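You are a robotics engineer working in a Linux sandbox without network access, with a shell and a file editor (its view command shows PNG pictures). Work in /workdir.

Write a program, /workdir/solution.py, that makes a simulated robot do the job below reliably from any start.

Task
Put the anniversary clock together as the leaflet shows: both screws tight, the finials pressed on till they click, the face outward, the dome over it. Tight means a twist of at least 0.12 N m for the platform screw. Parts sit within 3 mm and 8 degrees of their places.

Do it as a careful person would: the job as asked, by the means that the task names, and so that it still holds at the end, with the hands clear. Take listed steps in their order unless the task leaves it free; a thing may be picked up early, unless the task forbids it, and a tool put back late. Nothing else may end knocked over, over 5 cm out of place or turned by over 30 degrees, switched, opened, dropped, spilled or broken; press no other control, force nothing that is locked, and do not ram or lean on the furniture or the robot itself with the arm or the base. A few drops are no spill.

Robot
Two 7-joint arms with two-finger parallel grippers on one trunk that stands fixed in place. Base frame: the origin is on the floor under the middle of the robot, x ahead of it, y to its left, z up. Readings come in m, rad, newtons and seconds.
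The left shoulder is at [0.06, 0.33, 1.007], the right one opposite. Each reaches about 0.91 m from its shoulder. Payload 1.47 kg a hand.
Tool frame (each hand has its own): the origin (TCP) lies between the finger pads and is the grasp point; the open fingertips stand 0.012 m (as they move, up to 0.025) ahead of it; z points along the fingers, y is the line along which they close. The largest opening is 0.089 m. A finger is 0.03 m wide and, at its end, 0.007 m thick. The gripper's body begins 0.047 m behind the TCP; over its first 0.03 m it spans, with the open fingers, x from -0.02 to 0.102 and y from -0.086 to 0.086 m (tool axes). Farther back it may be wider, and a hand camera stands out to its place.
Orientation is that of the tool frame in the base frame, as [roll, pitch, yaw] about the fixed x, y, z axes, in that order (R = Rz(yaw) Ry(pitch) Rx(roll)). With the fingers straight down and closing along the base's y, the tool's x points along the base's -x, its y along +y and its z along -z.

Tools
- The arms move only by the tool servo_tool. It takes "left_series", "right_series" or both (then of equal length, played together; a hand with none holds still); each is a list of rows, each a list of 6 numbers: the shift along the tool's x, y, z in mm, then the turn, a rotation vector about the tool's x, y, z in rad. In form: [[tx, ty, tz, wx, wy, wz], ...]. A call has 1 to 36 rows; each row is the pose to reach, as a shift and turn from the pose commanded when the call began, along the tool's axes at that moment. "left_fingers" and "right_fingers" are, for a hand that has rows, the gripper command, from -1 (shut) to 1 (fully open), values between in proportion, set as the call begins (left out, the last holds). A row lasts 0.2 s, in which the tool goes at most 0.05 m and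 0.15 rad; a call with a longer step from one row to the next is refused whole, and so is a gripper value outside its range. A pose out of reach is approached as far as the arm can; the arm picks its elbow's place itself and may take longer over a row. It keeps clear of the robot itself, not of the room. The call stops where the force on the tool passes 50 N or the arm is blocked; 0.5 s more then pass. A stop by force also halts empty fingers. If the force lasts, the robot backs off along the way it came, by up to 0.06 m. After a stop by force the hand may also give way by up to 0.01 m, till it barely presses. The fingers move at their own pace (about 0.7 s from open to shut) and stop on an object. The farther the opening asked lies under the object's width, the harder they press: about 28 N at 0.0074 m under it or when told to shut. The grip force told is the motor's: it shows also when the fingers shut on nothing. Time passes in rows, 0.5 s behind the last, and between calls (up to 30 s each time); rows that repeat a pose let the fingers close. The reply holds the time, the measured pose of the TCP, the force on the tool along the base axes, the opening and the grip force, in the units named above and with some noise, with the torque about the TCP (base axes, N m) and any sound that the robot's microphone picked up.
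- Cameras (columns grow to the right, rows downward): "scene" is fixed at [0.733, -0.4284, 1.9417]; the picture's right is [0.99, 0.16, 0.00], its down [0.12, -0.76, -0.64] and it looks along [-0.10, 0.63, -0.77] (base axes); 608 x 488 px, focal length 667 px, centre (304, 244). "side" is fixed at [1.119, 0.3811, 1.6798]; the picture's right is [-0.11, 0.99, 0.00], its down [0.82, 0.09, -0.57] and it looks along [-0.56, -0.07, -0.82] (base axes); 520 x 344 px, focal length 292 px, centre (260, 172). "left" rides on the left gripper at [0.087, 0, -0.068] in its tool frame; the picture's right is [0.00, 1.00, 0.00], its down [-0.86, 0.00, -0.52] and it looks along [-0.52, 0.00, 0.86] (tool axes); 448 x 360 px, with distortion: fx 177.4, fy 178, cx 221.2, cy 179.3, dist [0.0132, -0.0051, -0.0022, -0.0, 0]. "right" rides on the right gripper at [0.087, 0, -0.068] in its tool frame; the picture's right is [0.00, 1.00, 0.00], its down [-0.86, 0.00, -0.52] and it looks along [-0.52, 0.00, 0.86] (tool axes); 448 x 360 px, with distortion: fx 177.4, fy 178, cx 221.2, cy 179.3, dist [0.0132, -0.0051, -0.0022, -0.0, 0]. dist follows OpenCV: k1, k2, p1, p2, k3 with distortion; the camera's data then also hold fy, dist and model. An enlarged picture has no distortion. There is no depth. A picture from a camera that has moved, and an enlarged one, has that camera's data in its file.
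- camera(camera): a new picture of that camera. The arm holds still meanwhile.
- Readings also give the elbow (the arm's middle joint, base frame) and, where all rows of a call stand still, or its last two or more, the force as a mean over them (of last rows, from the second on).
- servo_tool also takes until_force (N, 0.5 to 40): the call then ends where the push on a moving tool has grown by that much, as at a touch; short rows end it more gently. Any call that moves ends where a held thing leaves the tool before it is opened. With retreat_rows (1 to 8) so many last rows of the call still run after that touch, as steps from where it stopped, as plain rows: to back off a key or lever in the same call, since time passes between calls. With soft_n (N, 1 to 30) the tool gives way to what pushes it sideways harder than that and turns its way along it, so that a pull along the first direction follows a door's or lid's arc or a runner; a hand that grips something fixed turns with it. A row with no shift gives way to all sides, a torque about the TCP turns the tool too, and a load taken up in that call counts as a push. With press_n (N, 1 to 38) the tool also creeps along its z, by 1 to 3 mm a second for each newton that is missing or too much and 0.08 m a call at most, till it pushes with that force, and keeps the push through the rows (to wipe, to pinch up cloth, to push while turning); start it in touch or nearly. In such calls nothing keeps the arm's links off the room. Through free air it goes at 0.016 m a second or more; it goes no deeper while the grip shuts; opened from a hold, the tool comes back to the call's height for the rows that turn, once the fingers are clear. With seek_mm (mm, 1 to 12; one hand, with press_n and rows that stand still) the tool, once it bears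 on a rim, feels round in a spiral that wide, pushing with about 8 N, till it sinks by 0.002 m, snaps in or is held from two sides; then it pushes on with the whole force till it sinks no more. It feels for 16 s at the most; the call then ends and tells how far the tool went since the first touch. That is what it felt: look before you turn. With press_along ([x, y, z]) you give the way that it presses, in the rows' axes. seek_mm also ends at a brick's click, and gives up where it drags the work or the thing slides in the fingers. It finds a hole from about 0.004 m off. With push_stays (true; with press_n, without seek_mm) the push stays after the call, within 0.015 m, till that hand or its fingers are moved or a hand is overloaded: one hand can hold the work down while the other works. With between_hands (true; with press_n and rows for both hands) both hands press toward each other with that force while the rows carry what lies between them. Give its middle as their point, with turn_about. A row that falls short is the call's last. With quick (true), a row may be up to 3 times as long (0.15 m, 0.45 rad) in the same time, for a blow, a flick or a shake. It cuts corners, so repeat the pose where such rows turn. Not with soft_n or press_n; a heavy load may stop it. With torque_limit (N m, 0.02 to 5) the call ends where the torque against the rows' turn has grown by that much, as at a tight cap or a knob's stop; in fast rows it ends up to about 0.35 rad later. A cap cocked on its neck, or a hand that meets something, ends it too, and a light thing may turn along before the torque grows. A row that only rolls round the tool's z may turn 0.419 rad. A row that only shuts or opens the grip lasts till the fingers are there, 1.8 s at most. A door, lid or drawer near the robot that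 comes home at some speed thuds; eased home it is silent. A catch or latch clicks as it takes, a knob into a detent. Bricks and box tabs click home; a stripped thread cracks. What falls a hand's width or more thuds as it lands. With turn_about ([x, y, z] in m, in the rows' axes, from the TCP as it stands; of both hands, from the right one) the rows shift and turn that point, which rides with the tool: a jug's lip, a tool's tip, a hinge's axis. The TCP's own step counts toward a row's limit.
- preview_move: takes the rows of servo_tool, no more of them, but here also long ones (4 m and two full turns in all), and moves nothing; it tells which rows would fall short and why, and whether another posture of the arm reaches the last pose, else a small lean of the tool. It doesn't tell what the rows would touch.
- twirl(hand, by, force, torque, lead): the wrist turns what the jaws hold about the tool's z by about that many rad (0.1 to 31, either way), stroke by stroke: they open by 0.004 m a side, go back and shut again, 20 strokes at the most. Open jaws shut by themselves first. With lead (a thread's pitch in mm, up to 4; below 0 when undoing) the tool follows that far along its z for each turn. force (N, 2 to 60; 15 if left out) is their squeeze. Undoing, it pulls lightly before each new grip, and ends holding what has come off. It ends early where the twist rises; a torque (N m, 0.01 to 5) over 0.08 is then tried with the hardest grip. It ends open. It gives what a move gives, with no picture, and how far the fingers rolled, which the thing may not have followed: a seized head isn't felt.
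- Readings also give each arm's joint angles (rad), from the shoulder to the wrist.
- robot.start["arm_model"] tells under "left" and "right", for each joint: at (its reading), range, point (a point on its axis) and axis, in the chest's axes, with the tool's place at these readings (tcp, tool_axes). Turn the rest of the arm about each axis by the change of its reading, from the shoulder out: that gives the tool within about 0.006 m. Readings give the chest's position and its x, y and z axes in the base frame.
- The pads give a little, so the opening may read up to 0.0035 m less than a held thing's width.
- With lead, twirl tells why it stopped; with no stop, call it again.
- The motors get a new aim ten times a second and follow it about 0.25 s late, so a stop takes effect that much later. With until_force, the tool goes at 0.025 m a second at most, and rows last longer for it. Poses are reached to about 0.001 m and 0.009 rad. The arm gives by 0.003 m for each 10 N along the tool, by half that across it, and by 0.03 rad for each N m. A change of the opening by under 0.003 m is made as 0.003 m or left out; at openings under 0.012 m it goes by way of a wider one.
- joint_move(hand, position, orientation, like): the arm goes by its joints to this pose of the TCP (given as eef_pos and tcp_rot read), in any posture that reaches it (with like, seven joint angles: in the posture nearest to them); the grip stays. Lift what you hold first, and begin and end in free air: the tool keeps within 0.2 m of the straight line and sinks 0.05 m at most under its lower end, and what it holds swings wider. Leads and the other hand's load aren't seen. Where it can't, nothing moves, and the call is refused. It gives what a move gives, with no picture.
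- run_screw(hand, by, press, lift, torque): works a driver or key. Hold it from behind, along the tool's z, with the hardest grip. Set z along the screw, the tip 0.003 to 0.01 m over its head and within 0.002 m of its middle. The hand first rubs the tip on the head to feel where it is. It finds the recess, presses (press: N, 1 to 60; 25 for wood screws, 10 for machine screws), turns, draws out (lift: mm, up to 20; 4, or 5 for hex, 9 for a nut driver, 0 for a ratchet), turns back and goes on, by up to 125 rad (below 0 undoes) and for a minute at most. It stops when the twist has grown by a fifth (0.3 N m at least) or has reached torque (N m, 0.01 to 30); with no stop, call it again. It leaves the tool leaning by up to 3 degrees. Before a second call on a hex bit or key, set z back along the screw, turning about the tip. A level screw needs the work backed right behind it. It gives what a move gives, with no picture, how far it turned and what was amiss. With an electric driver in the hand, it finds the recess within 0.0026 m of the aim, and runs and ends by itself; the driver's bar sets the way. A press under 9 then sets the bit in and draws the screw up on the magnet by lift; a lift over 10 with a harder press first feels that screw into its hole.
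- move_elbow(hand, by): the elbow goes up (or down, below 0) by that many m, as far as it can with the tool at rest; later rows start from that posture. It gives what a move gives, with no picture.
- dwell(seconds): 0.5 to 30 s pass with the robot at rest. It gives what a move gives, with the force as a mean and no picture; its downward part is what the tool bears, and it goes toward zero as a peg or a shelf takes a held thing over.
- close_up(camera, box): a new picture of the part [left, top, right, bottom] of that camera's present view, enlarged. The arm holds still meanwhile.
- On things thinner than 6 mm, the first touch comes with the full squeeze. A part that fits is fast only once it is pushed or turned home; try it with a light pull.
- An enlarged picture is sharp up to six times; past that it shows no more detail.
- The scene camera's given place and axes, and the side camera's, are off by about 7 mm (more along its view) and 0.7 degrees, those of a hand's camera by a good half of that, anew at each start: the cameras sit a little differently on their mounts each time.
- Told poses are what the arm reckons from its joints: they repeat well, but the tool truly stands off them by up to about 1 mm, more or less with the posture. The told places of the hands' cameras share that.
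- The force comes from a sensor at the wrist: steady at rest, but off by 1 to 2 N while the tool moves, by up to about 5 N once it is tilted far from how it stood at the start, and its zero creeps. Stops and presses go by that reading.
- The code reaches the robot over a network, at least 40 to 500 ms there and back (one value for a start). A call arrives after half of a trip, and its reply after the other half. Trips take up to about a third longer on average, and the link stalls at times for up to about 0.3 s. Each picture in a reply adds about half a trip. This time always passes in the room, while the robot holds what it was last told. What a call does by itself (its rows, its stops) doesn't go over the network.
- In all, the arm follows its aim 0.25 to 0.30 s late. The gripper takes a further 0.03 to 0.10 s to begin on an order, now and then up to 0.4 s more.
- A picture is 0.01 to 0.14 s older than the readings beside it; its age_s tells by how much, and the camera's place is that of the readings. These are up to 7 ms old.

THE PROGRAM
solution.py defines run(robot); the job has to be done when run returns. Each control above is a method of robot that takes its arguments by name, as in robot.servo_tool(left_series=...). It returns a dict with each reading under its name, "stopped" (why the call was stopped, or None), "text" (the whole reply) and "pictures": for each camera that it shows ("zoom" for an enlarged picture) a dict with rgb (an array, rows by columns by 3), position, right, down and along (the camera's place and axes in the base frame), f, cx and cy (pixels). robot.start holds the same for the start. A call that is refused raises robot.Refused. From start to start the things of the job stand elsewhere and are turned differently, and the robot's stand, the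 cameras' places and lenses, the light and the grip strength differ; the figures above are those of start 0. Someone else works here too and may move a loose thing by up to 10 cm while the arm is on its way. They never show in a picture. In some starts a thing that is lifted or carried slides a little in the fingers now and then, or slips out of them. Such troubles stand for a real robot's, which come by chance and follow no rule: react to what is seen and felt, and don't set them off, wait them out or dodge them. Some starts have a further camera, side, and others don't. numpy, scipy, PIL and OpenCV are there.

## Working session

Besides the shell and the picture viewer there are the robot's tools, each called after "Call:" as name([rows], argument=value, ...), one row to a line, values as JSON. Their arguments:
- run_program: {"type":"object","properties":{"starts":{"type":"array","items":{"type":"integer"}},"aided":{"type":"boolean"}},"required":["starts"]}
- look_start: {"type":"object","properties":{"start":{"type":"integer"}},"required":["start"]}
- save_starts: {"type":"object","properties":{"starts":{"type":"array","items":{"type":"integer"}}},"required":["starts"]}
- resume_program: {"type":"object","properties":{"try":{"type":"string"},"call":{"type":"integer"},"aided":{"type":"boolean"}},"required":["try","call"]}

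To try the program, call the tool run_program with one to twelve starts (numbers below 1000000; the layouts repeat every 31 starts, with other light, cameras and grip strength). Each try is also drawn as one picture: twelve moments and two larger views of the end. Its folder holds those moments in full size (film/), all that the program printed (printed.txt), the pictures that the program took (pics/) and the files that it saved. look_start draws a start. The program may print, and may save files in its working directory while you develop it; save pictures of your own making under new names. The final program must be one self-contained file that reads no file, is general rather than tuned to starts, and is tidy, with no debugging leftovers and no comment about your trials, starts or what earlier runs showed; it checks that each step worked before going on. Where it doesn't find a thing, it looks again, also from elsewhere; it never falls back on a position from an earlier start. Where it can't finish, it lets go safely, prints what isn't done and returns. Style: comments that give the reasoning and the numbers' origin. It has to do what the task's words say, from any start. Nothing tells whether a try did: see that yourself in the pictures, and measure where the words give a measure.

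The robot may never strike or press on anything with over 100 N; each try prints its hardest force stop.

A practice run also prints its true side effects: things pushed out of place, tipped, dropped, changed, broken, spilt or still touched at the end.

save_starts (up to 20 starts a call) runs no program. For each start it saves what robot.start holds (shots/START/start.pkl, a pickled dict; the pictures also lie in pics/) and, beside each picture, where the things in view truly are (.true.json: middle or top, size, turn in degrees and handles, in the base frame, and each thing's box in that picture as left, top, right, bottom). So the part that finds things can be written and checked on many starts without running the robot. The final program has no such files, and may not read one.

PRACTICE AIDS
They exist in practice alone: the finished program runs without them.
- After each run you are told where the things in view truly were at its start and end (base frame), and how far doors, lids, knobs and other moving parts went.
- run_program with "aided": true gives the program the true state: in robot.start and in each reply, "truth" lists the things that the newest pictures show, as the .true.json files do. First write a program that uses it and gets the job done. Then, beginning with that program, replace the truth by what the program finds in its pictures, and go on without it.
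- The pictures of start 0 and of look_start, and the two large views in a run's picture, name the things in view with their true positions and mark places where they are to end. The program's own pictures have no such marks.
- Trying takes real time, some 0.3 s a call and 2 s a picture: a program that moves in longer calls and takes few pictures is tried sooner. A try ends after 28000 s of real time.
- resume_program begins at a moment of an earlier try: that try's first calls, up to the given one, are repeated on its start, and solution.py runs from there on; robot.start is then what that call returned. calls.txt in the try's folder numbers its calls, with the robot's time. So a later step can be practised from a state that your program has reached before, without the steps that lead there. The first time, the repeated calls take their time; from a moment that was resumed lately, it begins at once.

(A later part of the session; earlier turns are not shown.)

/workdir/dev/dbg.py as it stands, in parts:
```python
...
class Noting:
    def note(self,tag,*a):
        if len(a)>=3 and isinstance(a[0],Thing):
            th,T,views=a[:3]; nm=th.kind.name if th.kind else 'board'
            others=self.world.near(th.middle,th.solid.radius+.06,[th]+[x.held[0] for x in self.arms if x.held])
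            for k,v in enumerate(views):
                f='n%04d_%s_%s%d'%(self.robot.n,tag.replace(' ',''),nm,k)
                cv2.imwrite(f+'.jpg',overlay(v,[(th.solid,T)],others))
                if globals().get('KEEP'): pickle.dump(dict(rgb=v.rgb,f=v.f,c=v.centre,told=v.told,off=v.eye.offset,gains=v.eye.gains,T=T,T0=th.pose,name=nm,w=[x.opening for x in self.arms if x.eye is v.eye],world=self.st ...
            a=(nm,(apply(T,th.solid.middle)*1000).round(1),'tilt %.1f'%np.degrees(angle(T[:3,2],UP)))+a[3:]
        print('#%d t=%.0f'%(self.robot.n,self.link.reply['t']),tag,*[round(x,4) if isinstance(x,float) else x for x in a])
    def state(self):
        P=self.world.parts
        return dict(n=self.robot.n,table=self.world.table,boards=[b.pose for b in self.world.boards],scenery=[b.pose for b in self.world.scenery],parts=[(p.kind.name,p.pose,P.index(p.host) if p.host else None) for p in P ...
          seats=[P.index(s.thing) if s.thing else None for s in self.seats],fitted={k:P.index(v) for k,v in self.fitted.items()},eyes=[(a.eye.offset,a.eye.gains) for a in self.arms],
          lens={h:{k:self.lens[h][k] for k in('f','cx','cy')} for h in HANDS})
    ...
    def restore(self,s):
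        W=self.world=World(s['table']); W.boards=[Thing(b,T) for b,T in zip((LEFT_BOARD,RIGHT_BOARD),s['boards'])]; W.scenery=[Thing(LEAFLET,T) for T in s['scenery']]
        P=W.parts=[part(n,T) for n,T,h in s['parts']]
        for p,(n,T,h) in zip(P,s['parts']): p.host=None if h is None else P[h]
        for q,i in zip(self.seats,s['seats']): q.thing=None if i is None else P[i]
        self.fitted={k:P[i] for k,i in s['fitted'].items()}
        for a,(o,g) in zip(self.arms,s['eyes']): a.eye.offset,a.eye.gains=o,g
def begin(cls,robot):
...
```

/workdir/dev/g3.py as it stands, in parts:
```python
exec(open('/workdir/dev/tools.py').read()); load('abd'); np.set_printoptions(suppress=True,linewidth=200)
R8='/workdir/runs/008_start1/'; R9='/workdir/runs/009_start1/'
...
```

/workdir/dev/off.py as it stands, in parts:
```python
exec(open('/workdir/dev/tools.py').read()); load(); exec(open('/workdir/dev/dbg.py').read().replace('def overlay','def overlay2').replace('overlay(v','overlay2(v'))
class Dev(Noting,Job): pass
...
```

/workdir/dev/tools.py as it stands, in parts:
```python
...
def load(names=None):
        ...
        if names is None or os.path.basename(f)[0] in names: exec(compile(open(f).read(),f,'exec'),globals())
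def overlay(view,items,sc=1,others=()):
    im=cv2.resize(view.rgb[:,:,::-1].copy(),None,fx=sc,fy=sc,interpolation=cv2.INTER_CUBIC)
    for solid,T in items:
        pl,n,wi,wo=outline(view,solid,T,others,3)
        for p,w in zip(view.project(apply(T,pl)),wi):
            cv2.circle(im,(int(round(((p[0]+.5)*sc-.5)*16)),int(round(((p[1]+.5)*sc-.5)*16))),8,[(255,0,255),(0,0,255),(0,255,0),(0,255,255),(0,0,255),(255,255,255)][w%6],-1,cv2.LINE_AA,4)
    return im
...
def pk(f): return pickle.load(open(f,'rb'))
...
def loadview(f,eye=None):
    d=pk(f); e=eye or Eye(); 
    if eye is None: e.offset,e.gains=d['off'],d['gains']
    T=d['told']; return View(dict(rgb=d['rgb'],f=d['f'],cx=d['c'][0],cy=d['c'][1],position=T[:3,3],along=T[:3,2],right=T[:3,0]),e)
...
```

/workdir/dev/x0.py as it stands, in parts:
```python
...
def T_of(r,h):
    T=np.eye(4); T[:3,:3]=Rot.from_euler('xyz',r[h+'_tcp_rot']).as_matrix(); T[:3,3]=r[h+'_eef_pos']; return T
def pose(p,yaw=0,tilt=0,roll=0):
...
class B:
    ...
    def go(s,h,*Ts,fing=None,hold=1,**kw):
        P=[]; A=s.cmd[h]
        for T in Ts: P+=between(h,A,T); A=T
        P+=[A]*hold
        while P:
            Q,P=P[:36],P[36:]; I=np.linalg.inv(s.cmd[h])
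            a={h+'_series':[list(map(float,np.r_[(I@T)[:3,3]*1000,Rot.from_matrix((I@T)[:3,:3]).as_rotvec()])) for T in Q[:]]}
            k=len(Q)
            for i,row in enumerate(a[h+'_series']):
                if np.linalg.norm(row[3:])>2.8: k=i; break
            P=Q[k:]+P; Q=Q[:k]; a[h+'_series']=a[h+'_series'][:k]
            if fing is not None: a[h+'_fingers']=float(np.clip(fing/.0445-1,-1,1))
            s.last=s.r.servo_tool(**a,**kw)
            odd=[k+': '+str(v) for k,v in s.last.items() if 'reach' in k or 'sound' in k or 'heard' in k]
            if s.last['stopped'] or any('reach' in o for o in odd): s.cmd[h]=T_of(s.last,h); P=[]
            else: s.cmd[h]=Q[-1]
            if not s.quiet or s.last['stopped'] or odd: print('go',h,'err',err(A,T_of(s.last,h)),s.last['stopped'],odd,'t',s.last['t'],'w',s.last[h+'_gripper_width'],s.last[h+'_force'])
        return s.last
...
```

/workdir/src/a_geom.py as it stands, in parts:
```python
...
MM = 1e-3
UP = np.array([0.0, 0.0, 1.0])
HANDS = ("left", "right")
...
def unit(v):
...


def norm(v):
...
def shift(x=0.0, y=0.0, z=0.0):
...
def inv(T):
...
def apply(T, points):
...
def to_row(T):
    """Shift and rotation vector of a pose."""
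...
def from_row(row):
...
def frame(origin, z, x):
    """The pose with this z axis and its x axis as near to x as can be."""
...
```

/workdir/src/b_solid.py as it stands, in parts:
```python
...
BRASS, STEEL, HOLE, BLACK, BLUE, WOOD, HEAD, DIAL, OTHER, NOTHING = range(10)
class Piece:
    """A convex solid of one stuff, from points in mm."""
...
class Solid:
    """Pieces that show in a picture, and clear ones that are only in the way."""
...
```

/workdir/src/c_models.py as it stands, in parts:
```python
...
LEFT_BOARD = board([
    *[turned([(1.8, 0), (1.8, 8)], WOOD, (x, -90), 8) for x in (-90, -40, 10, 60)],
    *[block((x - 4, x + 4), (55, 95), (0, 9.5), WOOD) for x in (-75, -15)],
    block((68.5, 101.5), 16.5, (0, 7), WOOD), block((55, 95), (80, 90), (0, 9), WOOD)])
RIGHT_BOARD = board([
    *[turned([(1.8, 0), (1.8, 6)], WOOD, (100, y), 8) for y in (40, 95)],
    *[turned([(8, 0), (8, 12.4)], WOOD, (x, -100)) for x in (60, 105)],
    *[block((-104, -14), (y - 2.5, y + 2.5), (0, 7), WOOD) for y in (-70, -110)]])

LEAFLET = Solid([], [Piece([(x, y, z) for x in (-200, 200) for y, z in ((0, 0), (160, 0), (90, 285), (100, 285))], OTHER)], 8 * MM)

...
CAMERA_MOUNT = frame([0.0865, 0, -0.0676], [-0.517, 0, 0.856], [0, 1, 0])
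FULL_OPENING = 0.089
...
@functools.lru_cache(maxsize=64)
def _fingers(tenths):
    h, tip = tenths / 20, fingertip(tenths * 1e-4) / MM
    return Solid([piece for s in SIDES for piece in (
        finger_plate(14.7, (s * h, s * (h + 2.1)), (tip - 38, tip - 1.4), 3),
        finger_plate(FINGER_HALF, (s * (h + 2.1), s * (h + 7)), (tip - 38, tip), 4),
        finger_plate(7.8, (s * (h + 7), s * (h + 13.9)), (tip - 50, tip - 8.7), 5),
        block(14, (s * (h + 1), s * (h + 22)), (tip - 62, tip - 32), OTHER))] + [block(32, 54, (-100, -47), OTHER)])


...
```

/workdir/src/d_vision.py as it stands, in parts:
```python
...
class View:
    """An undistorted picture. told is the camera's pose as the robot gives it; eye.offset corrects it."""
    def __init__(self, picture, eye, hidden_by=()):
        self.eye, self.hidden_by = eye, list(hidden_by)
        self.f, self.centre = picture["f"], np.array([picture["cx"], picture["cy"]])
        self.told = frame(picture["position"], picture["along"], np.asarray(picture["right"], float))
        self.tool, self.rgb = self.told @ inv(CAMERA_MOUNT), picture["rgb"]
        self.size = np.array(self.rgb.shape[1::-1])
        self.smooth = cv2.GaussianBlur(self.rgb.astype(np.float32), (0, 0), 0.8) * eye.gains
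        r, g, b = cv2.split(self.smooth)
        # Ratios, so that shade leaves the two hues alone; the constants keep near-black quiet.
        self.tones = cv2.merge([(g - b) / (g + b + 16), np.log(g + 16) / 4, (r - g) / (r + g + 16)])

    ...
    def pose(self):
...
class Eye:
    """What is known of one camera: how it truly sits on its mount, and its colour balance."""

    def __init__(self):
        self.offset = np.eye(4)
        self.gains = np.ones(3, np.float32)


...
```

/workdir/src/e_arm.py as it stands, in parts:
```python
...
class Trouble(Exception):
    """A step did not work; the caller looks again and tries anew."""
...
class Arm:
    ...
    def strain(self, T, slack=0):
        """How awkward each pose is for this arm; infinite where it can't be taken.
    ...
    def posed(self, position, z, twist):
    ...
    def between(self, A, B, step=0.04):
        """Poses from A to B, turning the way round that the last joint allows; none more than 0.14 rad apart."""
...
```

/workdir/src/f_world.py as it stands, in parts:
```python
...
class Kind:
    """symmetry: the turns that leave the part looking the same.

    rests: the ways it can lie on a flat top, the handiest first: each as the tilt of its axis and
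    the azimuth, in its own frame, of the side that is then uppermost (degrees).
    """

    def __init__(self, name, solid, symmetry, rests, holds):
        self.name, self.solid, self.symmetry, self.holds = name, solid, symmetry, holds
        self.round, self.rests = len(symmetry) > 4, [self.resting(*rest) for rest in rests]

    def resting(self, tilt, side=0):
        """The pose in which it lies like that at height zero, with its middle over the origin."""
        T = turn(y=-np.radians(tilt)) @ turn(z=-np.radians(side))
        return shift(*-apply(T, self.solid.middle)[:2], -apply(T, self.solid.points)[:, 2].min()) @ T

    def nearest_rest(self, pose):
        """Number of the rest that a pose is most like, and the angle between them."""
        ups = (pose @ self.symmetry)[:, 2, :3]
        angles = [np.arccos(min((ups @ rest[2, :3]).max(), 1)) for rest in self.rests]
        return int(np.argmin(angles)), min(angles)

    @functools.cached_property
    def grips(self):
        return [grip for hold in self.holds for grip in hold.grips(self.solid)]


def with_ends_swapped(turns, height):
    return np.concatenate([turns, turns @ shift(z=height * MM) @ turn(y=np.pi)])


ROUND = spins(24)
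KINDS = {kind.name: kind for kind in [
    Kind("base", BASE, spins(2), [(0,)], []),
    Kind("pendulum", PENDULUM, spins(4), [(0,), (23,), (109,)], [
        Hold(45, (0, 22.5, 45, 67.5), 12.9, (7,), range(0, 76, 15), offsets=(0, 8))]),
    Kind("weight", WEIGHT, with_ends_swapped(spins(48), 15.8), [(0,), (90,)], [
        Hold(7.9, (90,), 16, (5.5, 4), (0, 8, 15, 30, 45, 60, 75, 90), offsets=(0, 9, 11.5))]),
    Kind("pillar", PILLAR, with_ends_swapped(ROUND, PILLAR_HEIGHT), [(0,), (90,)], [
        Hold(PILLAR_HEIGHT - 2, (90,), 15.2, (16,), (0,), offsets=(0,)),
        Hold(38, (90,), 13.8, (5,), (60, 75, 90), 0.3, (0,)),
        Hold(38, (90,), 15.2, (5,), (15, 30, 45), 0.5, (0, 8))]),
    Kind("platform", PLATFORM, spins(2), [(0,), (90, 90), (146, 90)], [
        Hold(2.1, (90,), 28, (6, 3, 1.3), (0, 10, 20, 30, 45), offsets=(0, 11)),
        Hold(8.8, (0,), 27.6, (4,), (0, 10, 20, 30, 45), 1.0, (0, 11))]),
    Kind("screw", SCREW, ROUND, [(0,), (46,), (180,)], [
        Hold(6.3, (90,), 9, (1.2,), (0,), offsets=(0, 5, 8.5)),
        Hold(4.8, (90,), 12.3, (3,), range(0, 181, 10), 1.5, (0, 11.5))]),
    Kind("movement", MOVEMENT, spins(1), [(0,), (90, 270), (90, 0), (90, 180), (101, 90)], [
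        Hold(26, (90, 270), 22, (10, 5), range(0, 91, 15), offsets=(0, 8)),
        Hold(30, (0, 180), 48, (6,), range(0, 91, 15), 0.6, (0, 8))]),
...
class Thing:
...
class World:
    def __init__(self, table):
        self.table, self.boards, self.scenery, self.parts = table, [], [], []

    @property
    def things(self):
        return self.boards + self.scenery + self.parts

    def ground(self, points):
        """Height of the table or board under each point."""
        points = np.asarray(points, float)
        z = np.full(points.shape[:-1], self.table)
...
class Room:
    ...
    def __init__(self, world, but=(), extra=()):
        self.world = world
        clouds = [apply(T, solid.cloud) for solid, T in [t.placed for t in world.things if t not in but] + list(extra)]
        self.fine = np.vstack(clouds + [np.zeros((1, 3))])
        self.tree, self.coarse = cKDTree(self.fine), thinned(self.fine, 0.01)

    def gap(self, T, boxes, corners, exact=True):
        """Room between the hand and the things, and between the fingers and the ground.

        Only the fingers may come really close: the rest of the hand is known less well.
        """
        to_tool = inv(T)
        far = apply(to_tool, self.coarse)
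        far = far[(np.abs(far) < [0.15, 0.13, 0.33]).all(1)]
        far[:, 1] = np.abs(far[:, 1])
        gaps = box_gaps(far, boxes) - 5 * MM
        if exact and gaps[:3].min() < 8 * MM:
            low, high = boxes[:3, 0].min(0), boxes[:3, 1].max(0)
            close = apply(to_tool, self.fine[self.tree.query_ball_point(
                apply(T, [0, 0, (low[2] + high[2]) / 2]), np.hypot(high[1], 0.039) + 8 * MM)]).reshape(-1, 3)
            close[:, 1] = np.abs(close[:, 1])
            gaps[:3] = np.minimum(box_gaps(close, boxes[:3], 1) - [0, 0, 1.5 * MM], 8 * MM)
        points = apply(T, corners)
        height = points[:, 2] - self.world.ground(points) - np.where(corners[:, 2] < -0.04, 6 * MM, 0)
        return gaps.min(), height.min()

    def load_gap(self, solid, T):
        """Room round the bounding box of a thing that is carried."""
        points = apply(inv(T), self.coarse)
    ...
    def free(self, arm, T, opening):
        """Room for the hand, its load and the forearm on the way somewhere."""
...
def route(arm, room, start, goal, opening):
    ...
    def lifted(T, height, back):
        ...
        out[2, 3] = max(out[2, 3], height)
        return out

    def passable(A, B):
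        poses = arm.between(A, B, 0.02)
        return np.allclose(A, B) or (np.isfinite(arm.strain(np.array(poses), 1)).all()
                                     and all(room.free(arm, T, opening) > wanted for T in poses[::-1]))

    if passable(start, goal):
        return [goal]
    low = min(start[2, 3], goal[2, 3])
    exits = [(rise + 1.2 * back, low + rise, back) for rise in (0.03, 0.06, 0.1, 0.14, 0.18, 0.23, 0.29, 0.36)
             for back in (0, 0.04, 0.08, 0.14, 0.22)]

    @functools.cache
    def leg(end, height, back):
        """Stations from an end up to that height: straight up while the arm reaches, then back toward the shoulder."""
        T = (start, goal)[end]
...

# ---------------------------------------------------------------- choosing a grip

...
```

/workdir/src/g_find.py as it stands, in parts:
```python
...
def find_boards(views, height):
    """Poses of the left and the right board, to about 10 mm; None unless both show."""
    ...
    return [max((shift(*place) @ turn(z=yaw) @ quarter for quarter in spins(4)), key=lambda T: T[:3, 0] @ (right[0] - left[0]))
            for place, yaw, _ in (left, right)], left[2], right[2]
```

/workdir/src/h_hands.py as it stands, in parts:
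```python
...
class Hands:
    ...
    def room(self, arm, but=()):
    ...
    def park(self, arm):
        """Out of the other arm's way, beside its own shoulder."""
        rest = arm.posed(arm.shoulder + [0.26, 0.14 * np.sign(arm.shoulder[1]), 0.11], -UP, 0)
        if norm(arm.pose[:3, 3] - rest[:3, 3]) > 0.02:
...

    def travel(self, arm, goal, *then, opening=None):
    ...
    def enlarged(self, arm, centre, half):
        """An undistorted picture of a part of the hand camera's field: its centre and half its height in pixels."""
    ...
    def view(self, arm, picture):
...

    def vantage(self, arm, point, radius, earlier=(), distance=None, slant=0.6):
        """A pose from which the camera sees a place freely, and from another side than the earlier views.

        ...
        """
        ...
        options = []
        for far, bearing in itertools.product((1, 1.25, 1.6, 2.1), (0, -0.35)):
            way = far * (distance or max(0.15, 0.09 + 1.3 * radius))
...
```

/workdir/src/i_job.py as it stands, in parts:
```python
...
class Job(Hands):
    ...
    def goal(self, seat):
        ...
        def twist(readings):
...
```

```bash
cd /workdir
python - <<'EOF'
s=open('src/c_models.py').read()
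i=s.index('LEAFLET = '); k=s.index('\n',i)
s=s[:i]+'''# An A3 sheet that leans back on its easel; the origin is the middle of its lower edge.
LEAFLET = Solid([Piece([(x, y, z) for x in (-213, 213) for y, z in ((0, 0), (190, 0), (130, 270), (140, 270))], OTHER)],
                spacing=8 * MM)'''+s[k:]
open('src/c_models.py','w').write(s)

s=open('src/d_vision.py').read()
s=s.replace(" * eye.gains","").replace("        self.gains = np.ones(3, np.float32)\n","")
s=s.replace('"""What is known of one camera: how it truly sits on its mount, and its colour balance."""','"""How a camera truly sits on its mount."""')
open('src/d_vision.py','w').write(s)

s=open('src/f_world.py').read()
s=s.replace('''        self.table, self.boards, self.scenery, self.parts = table, [], [], []
''','''        self.table, self.boards, self.scenery, self.parts = table, [], [], []
        self.unseen = 0.0   # up to this height above the table there may be things not yet found

    @property
    def centre(self):
        """Midway between the boards, with x from the left one to the right one."""
        left, right = (b.pose[:3, 3] for b in self.boards)
        return frame((left + right) / 2, UP, right - left)
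''')
s=s.replace('''        height = points[:, 2] - self.world.ground(points) - np.where(corners[:, 2] < -0.04, 6 * MM, 0)
        return gaps.min(), height.min()
''','''        height = points[:, 2] - self.world.ground(points) - np.where(corners[:, 2] < -0.04, 6 * MM, 0)
        # The table fills a recess 1.3 m wide; the forearm joins the wrist sideways, and needs more room.
        to_wall = 0.61 - np.abs(apply(self.to_centre, points)[:, 0]) - np.where(corners[:, 2] < -0.2, 0.07, 0)
        return min(gaps.min(), to_wall.min()), height.min() - self.world.unseen
''')
s=s.replace('''        self.world = world
        clouds''','''        self.world, self.to_centre = world, inv(world.centre)
        clouds''')
open('src/f_world.py','w').write(s)

s=open('src/h_hands.py').read()
s=s.replace("[0.26, 0.14 * np.sign(arm.shoulder[1]), 0.11]","[0.28, 0.04 * np.sign(arm.shoulder[1]), 0.11]")
s=s.replace('''    def vantage(self, arm, point, radius, earlier=(), distance=None, slant=0.6):''','''    def panorama(self, arm):
        """The hand camera's whole field three times as sharp, put together from nine enlarged pictures."""
        lens, whole = self.lens[arm.name], None
        height, width = lens["rgb"].shape[:2]
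        for place in itertools.product(np.array([1, 3, 5]) / 6, repeat=2):
            tile = self.enlarged(arm, np.multiply(place, (width, height)), height / 6 + 3)
            whole = whole or dict(tile, rgb=np.zeros((3 * height, 3 * width, 3), np.uint8),
                                  **{key: 3 * lens[key] for key in ("f", "cx", "cy")})
            s = whole["f"] / tile["f"]
            to_whole = np.array([[s, 0, whole["cx"] - s * tile["cx"]], [0, s, whole["cy"] - s * tile["cy"]]])
            cv2.warpAffine(tile["rgb"], to_whole, (3 * width, 3 * height), whole["rgb"], borderMode=cv2.BORDER_TRANSPARENT)
        return self.view(arm, whole)

    def vantage(self, arm, point, radius, earlier=(), distance=None, slant=0.6, bearings=(0, -0.35)):''')
s=s.replace("itertools.product((1, 1.25, 1.6, 2.1), (0, -0.35))","itertools.product((1, 1.25, 1.6, 2.1), bearings)")
open('src/h_hands.py','w').write(s)

s=open('src/g_find.py').read()
s=s.replace(", left[2], right[2]","")
open('src/g_find.py','w').write(s)
for f in ('dev/dbg.py','dev/tools.py'):
    s=open(f).read()
    s=s.replace("gains=v.eye.gains,","").replace("eyes=[(a.eye.offset,a.eye.gains) for a in self.arms]","eyes=[(a.eye.offset,0) for a in self.arms]").replace("a.eye.offset,a.eye.gains=o,g","a.eye.offset=o").replace("e.offset,e.gains=d['off'],d['gains']","e.offset=d['off']")
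    open(f,'w').write(s)
EOF
cat > dev/e2.py <<'EOF'
class Dev(Noting,Job): pass
def dump(v,name,**k): pickle.dump(dict(rgb=v.rgb,f=v.f,c=v.centre,told=v.told,off=v.eye.offset,**k),open(name+'.pkl','wb'))
def run(robot):
    j,_=begin(Dev,robot); t0=time.time()
    poses=find_boards([View(p,Eye()) for c,p in robot.start['pictures'].items() if c not in HANDS],.748)
    W=j.world=World(.74); W.unseen=.29; W.boards=[Thing(b,T) for b,T in zip((LEFT_BOARD,RIGHT_BOARD),poses)]
    n=0; T=[]
    for along in (-.28,0,.28):
        p=apply(W.centre,[along,.02,0]); arm=min(j.arms,key=lambda a:norm(a.shoulder-p)); vs=[]
        for k in range(2):
            j.travel(arm,j.vantage(arm,p,.02,vs,distance=.42,slant=.4,bearings=(-.25,)),opening=FULL_OPENING)
            vs.append(j.panorama(arm)); dump(vs[-1],'pan%d'%n,arm=arm.name,w=arm.opening,boards=poses,truth=j.robot.truth); n+=1
            print(arm.name,vs[-1].pose[:3,3],vs[-1].pose[:3,2],round(time.time()-t0))
EOF
python dev/build.py dev/dbg.py dev/e2.py
```

```text
1698 lines
```

Call:
run_program(starts=[0,3,10], aided=true)

```text
start 0: the program ran to its end; ended at 38 s after 62 calls; force stops 0; side effects: none; picture: runs/035_start0/film.png
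truly, at the start (base frame, m): clock base middle [0.452, 0.395, 0.788], turned -159.0 degrees; pendulum middle [0.405, 0.609, 0.779], turned -142.0 degrees; pendulum weight middle [0.136, 0.75, 0.748], turned -90.0 degrees; pendulum weight middle [0.159, 0.628, 0.756], turned 125.0 degrees; pendulum weight middle [0.317, 0.529, 0.756], turned 62.0 degrees; pendulum weight middle [0.244, 0.596, 0.756], turned 95.0 degrees; pillar middle [0.205, 0.719, 0.781], turned -42.0 degrees; pillar middle [0.25, 0.679, 0.781], turned -42.0 degrees; platform middle [0.398, 0.774, 0.752], turned -13.0 degrees; clock movement middle [0.753, 0.24, 0.769], turned 140.0 degrees; clock face middle [0.398, 0.688, 0.776], turned -42.0 degrees; clear dome middle [0.877, 0.322, 0.843], turned 105.0 degrees; platform screw middle [0.802, 0.119, 0.744], turned 11.0 degrees; finial middle [0.759, 0.169, 0.754], turned -30.0 degrees; finial middle [0.714, 0.206, 0.754], turned 15.0 degrees; pendulum board middle [0.286, 0.674, 0.751], turned -42.0 degrees
truly, at the end (base frame, m): clock base middle [0.452, 0.395, 0.788], turned -159.0 degrees; pendulum middle [0.405, 0.609, 0.779], turned -142.0 degrees; pendulum weight middle [0.136, 0.75, 0.748], turned -90.0 degrees; pendulum weight middle [0.159, 0.628, 0.756], turned 125.0 degrees; pendulum weight middle [0.317, 0.529, 0.756], turned 62.0 degrees; pendulum weight middle [0.244, 0.596, 0.756], turned 95.0 degrees; pillar middle [0.205, 0.719, 0.781], turned -42.0 degrees; pillar middle [0.25, 0.679, 0.781], turned -42.0 degrees; platform middle [0.398, 0.774, 0.752], turned -13.0 degrees; clock movement middle [0.753, 0.24, 0.769], turned 140.0 degrees; clock face middle [0.398, 0.688, 0.776], turned -42.0 degrees; clear dome middle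 [0.877, 0.322, 0.843], turned 105.0 degrees; platform screw middle [0.802, 0.119, 0.744], turned 11.0 degrees; finial middle [0.759, 0.169, 0.754], turned -30.0 degrees; finial middle [0.714, 0.206, 0.754], turned 15.0 degrees; stubby screwdriver middle [0.618, 0.247, 0.764], turned -51.0 degrees
left [0.4  0.76 1.15] [-0.32 -0.41 -0.85] 12
left [0.36 0.38 1.19] [-0.04  0.74 -0.68] 18
left [0.54 0.6  1.15] [-0.27 -0.39 -0.88] 24
left [0.5  0.24 1.22] [-0.12  0.61 -0.79] 30
left [0.74 0.39 1.15] [-0.26 -0.34 -0.9 ] 36
left [0.57 0.04 1.19] [ 0.13  0.62 -0.77] 41

start 3: the program crashed; ended at 7 s after 2 calls; force stops 0; side effects: none; picture: runs/035_start3/film.png
truly, at the start (base frame, m): clock base middle [0.602, 0.036, 0.788], turned 95.0 degrees; pendulum middle [0.716, 0.316, 0.778], turned -89.0 degrees; pendulum weight middle [0.628, 0.452, 0.756], turned 88.0 degrees; pendulum weight middle [0.536, 0.377, 0.748], turned -177.0 degrees; pendulum weight middle [0.643, 0.51, 0.756], turned 87.0 degrees; pendulum weight middle [0.621, 0.344, 0.756], turned 115.0 degrees; pillar middle [0.66, 0.48, 0.781], turned -90.0 degrees; pillar middle [0.66, 0.42, 0.781], turned -90.0 degrees; platform middle [0.762, 0.474, 0.764], turned 139.0 degrees; clock movement middle [0.731, -0.342, 0.769], turned -12.0 degrees; clock face middle [0.765, 0.315, 0.776], turned -90.0 degrees; clear dome middle [0.766, -0.178, 0.845], turned 151.0 degrees; platform screw middle [0.576, -0.088, 0.752], turned -141.0 degrees; platform screw middle [0.58, -0.312, 0.752], turned 108.0 degrees; finial middle [0.757, -0.297, 0.754], turned 97.0 degrees; finial middle [0.644, -0.245, 0.754], turned -58.0 degrees
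truly, at the end (base frame, m): clock base middle [0.602, 0.036, 0.788], turned 95.0 degrees; pendulum middle [0.716, 0.316, 0.778], turned -89.0 degrees; pendulum weight middle [0.628, 0.452, 0.756], turned 88.0 degrees; pendulum weight middle [0.536, 0.377, 0.748], turned -177.0 degrees; pendulum weight middle [0.643, 0.51, 0.756], turned 87.0 degrees; pendulum weight middle [0.621, 0.344, 0.756], turned 115.0 degrees; pillar middle [0.66, 0.48, 0.781], turned -90.0 degrees; pillar middle [0.66, 0.42, 0.781], turned -90.0 degrees; platform middle [0.762, 0.474, 0.764], turned 139.0 degrees; clock movement middle [0.731, -0.342, 0.769], turned -12.0 degrees; clock face middle [0.765, 0.315, 0.776], turned -90.0 degrees; clear dome middle [0.766, -0.178, 0.845], turned 151.0 degrees; platform screw middle [0.576, -0.088, 0.752], turned -141.0 degrees; platform screw middle [0.58, -0.312, 0.752], turned 108.0 degrees; finial middle [0.757, -0.297, 0.754], turned 97.0 degrees; finial middle [0.644, -0.245, 0.754], turned -58.0 degrees
Traceback (most recent call last):
  File "solution.py", line 1696, in run
    j.travel(arm,j.vantage(arm,p,.02,vs,distance=.42,slant=.4,bearings=(-.25,)),opening=FULL_OPENING)
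    ~~~~~~~~^^^^^^^^^^^^^^^^^^^^^^^^^^^^^^^^^^^^^^^^^^^^^^^^^^^^^^^^^^^^^^^^^^^^^^^^^^^^^^^^^^^^^^^^^
  File "solution.py", line 1175, in travel
    self.move(arm, *route(arm, self.room(arm), arm.pose, goal, widest), *then, opening=opening)
                    ~~~~~^^^^^^^^^^^^^^^^^^^^^^^^^^^^^^^^^^^^^^^^^^^^^
  File "solution.py", line 981, in route
    raise Trouble("no free way for the hand")
<run_path>.Trouble: no free way for the hand

start 10: the program crashed; ended at 7 s after 2 calls; force stops 0; side effects: none; picture: runs/035_start10/film.png
truly, at the start (base frame, m): clock base middle [0.597, 0.064, 0.788], turned -109.0 degrees; pendulum middle [0.699, 0.258, 0.779], turned 80.0 degrees; pendulum weight middle [0.569, 0.24, 0.748], turned -85.0 degrees; pendulum weight middle [0.558, 0.389, 0.756], turned 5.0 degrees; pendulum weight middle [0.575, 0.295, 0.756], turned -134.0 degrees; pendulum weight middle [0.688, 0.495, 0.756], turned -180.0 degrees; pillar middle [0.66, 0.48, 0.781], turned -90.0 degrees; pillar middle [0.66, 0.42, 0.781], turned -90.0 degrees; platform middle [0.691, 0.341, 0.758], turned 151.0 degrees; clock movement middle [0.858, -0.238, 0.761], turned 114.0 degrees; clock face middle [0.765, 0.315, 0.776], turned -90.0 degrees; clear dome middle [0.722, -0.182, 0.845], turned -91.0 degrees; platform screw middle [0.668, -0.074, 0.745], turned 74.0 degrees; platform screw middle [0.678, -0.346, 0.752], turned -124.0 degrees; finial middle [0.775, -0.273, 0.754], turned 172.0 degrees; finial middle [0.689, -0.297, 0.754], turned 3.0 degrees
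truly, at the end (base frame, m): clock base middle [0.597, 0.064, 0.788], turned -109.0 degrees; pendulum middle [0.699, 0.258, 0.779], turned 80.0 degrees; pendulum weight middle [0.569, 0.24, 0.748], turned -85.0 degrees; pendulum weight middle [0.558, 0.389, 0.756], turned 5.0 degrees; pendulum weight middle [0.575, 0.295, 0.756], turned -134.0 degrees; pendulum weight middle [0.688, 0.495, 0.756], turned -180.0 degrees; pillar middle [0.66, 0.48, 0.781], turned -90.0 degrees; pillar middle [0.66, 0.42, 0.781], turned -90.0 degrees; platform middle [0.691, 0.341, 0.758], turned 151.0 degrees; clock movement middle [0.858, -0.238, 0.761], turned 114.0 degrees; clock face middle [0.765, 0.315, 0.776], turned -90.0 degrees; clear dome middle [0.722, -0.182, 0.845], turned -91.0 degrees; platform screw middle [0.668, -0.074, 0.745], turned 74.0 degrees; platform screw middle [0.678, -0.346, 0.752], turned -124.0 degrees; finial middle [0.775, -0.273, 0.754], turned 172.0 degrees; finial middle [0.689, -0.297, 0.754], turned 3.0 degrees
Traceback (most recent call last):
  File "solution.py", line 1696, in run
    j.travel(arm,j.vantage(arm,p,.02,vs,distance=.42,slant=.4,bearings=(-.25,)),opening=FULL_OPENING)
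    ~~~~~~~~^^^^^^^^^^^^^^^^^^^^^^^^^^^^^^^^^^^^^^^^^^^^^^^^^^^^^^^^^^^^^^^^^^^^^^^^^^^^^^^^^^^^^^^^^
  File "solution.py", line 1175, in travel
    self.move(arm, *route(arm, self.room(arm), arm.pose, goal, widest), *then, opening=opening)
                    ~~~~~^^^^^^^^^^^^^^^^^^^^^^^^^^^^^^^^^^^^^^^^^^^^^
  File "solution.py", line 981, in route
    raise Trouble("no free way for the hand")
<run_path>.Trouble: no free way for the hand
```

```bash
cd /workdir; python - <<'EOF'
s=open('src/f_world.py').read()
a=s.index("    if passable(start, goal):\n        return [goal]"); b=s.index("# ---------------------------------------------------------------- choosing a grip")
s=s[:a]+'''    @functools.cache
    def leg(end, height, back):
        """Stations from an end up to that height: straight up while the arm reaches, then back toward the shoulder."""
        T = (start, goal)[end]
        top = lifted(T, height, back)
        for share in (1, 0.6, 0.3, 0) if back else (1,):
            knee = lifted(T, T[2, 3] + share * (height - T[2, 3]), 0)
            if passable(knee, top) and passable(T, knee):
                return [knee, top]
        return None

    backs, low = (0, 0.04, 0.08, 0.14, 0.22), min(start[2, 3], goal[2, 3])
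    exits = sorted((rise + 1.2 * back, low + rise, back)
                   for rise in (0, 0.03, 0.06, 0.1, 0.14, 0.18, 0.23, 0.29, 0.36) for back in backs)
    # Failing a straight crossing, the hand turns where there is always room: high over the table's near edge.
    ahead = unit((room.world.centre[:3, 3] - arm.shoulder) * [1, 1, 0])
    hubs = [[arm.posed(arm.shoulder + out * ahead + 0.08 * UP, -UP, arm.twist(T)) for T in (start, goal)]
            for out in (0.42, 0.32)]
    for via in [[]] + hubs:
        for _, height, back in exits:
            up, down = (next(filter(None, (leg(end, height, b) for b in backs if b >= back)), None) for end in (0, 1))
            if up and down and all(passable(*pair) for pair in itertools.pairwise([up[-1], *via, down[-1]])):
                stations = [start] + up + via + down[::-1] + [goal]
                return [B for A, B in itertools.pairwise(stations) if not np.allclose(A, B)] or [goal]
    raise Trouble("no free way for the hand")


'''+s[b:]
s=s.replace('''    def passable(A, B):
        poses = arm.between(A, B, 0.02)
        return np.allclose(A, B) or (np.isfinite(arm.strain(np.array(poses), 1)).all()
                                     and all(room.free(arm, T, opening) > wanted for T in poses[::-1]))
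''','''    tried = {}

    def passable(A, B):
        key = np.round([A, B], 5).tobytes()
        if key not in tried:
            poses = arm.between(A, B, 0.02)
            tried[key] = np.allclose(A, B) or (np.isfinite(arm.strain(np.array(poses), 1)).all()
                                               and all(room.free(arm, T, opening) > wanted for T in poses[::-1]))
        return tried[key]
''')
open('src/f_world.py','w').write(s)
EOF
cat > dev/off.py <<'EOF'
exec(open('/workdir/dev/tools.py').read()); load(); exec(open('/workdir/dev/dbg.py').read().replace('def overlay','def overlay2').replace('overlay(v','overlay2(v'))
class Dev(Noting,Job): pass
class FakeRobot:
    """goes wherever it is told; no contacts"""
    Refused=RuntimeError
    def __init__(s,start=1): s.start=pk('/workdir/shots/%d/start.pkl'%start); s.n=0; s.r={k:v for k,v in s.start.items() if k!='pictures'}; s.r['stopped']=None; s.rows=0
    def pose(s,h):
        T=shift(*s.r[h+'_eef_pos']); T[:3,:3]=Rotation.from_euler('xyz',s.r[h+'_tcp_rot']).as_matrix(); return T
    def servo_tool(s,**a):
        s.n+=1; s.r=dict(s.r)
        for h in HANDS:
            if h+'_series' in a:
                rows=np.array(a[h+'_series']); assert 1<=len(rows)<=36; s.rows+=len(rows); P=[np.eye(4)]+[from_row(r*[MM,MM,MM,1,1,1]) for r in rows]
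                for A,B in zip(P,P[1:]): d=to_row(inv(A)@B); assert norm(d[:3])<.05 and norm(d[3:])<.15,d
                T=s.pose(h)@P[-1]; s.r[h+'_eef_pos']=T[:3,3]; s.r[h+'_tcp_rot']=Rotation.from_matrix(T[:3,:3]).as_euler('xyz')
                if h+'_fingers' in a: s.r[h+'_gripper_width']=.0445*(1+a[h+'_fingers'])
        return s.r
def offline(f=None,start=1,cls=None):
    j=(cls or Dev)(FakeRobot(start))
    if f: s=pk(f); j.restore(s.get('world',s))
    return j
EOF
cat > /tmp/t.py <<'EOF'
exec(open('/workdir/dev/off.py').read())
import warnings; warnings.simplefilter('ignore')
for s in range(20):
    j=offline(start=s); t0=time.time()
    poses=find_boards([View(p,Eye()) for c,p in j.robot.start['pictures'].items() if c not in HANDS],.748)
    W=j.world=World(.74); W.unseen=.29; W.boards=[Thing(b,T) for b,T in zip((LEFT_BOARD,RIGHT_BOARD),poses)]
    out=[]
    for along in (-.28,0,.28):
        p=apply(W.centre,[along,.02,0]); arm=min(j.arms,key=lambda a:norm(a.shoulder-p)); vs=[]
        for k in range(2):
            try: j.travel(arm,j.vantage(arm,p,.02,vs,distance=.42,slant=.4,bearings=(-.25,)),opening=FULL_OPENING)
            except Trouble as e: out.append(str(e))
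            v=type('V',(),{})(); v.pose=arm.pose@CAMERA_MOUNT; vs.append(v); out.append((apply(inv(W.centre),v.pose[:3,3])*100).round().astype(int).tolist())
    print(s,out,j.robot.rows,round(time.time()-t0,1))
EOF
python /tmp/t.py
```

```text
0 [[-29, 14, 40], [-6, -16, 44], [-8, 13, 40], [15, -16, 47], [21, 11, 40], [33, -26, 44]] 135 0.6
1 [[-17, 8, 40], [-49, -8, 47], [-10, 6, 40], [18, -20, 44], [42, -13, 48], [16, 5, 40]] 146 0.6
2 ['no free way for the hand', [-24, -23, 33], 'no free way for the hand', [-24, -23, 33], 'no free way for the hand', [-24, -23, 33], 'no free way for the hand', [-24, -23, 33], 'no free way for the hand', [46, -27, 44], 'no free way for the hand', [46, -27, 44]] 26 2.5
3 ['no free way for the hand', [-22, -22, 33], 'no free way for the hand', [-22, -22, 33], 'no free way for the hand', [-22, -22, 33], 'no free way for the hand', [-22, -22, 33], 'no free way for the hand', [47, -25, 44], 'no free way for the hand', [47, -25, 44]] 27 2.6
4 [[-18, 10, 40], [-45, -14, 47], [-10, 10, 40], [18, -12, 47], [25, -18, 48], [34, 6, 41]] 135 0.6
5 [[-17, 8, 40], [-49, -7, 47], [-10, 6, 40], [18, -20, 44], [42, -13, 48], [16, 5, 40]] 146 0.6
6 [[-17, 8, 40], [-49, -7, 47], [-10, 6, 40], [18, -20, 44], [42, -13, 48], [8, -10, 47]] 152 0.6
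7 [[-17, 8, 40], [-49, -7, 47], [-10, 6, 40], [18, -20, 44], [16, 5, 40], [52, -8, 46]] 145 0.6
8 [[-17, 8, 40], [-49, -8, 47], [-10, 6, 40], [18, -20, 44], [42, -12, 48], [16, 5, 40]] 144 0.6
9 [[-17, 8, 40], [-49, -7, 47], [-10, 6, 40], [18, -20, 44], [42, -13, 48], [16, 5, 40]] 144 0.6
10 ['no free way for the hand', [-22, -19, 34], 'no free way for the hand', [-22, -19, 34], 'no free way for the hand', [-22, -19, 34], 'no free way for the hand', [-22, -19, 34], 'no free way for the hand', [48, -27, 44], 'no free way for the hand', [48, -27, 44]] 27 2.5
11 [[-17, 8, 40], [-49, -7, 47], [-10, 6, 40], [18, -20, 44], [42, -13, 48], [9, -10, 47]] 152 0.6
12 [[-17, 8, 40], [-49, -7, 47], [-10, 6, 40], [17, -20, 44], [16, 5, 40], [52, -8, 46]] 149 0.6
13 [[-30, 14, 40], [-5, -15, 44], [-8, 12, 40], [15, -15, 47], [21, 11, 40], [34, -26, 44]] 135 0.6
14 [[-17, 8, 40], [-49, -8, 47], [-10, 6, 40], [18, -20, 44], [42, -12, 48], [16, 5, 40]] 145 0.6
15 [[-16, 7, 40], [-50, -6, 47], [-10, 7, 40], [17, -21, 44], [41, -14, 48], [9, -11, 47]] 147 0.6
16 [[-17, 8, 40], [-49, -7, 47], [-10, 6, 40], [18, -20, 44], [42, -13, 48], [16, 5, 40]] 145 0.6
17 [[-17, 8, 40], [-49, -8, 47], [-10, 6, 40], [18, -20, 44], [16, 5, 40], [46, -10, 48]] 148 0.6
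18 [[-30, 14, 40], [-1, -9, 44], [5, 13, 40], [-27, -7, 44], [21, 11, 40], [33, -21, 47]] 138 0.6
19 ['no free way for the hand', [-23, -21, 35], 'no free way for the hand', [-23, -21, 35], 'no free way for the hand', [-23, -21, 35], 'no free way for the hand', [-23, -21, 35], 'no free way for the hand', [47, -25, 44], 'no free way for the hand', [47, -25, 44]] 26 2.6
```

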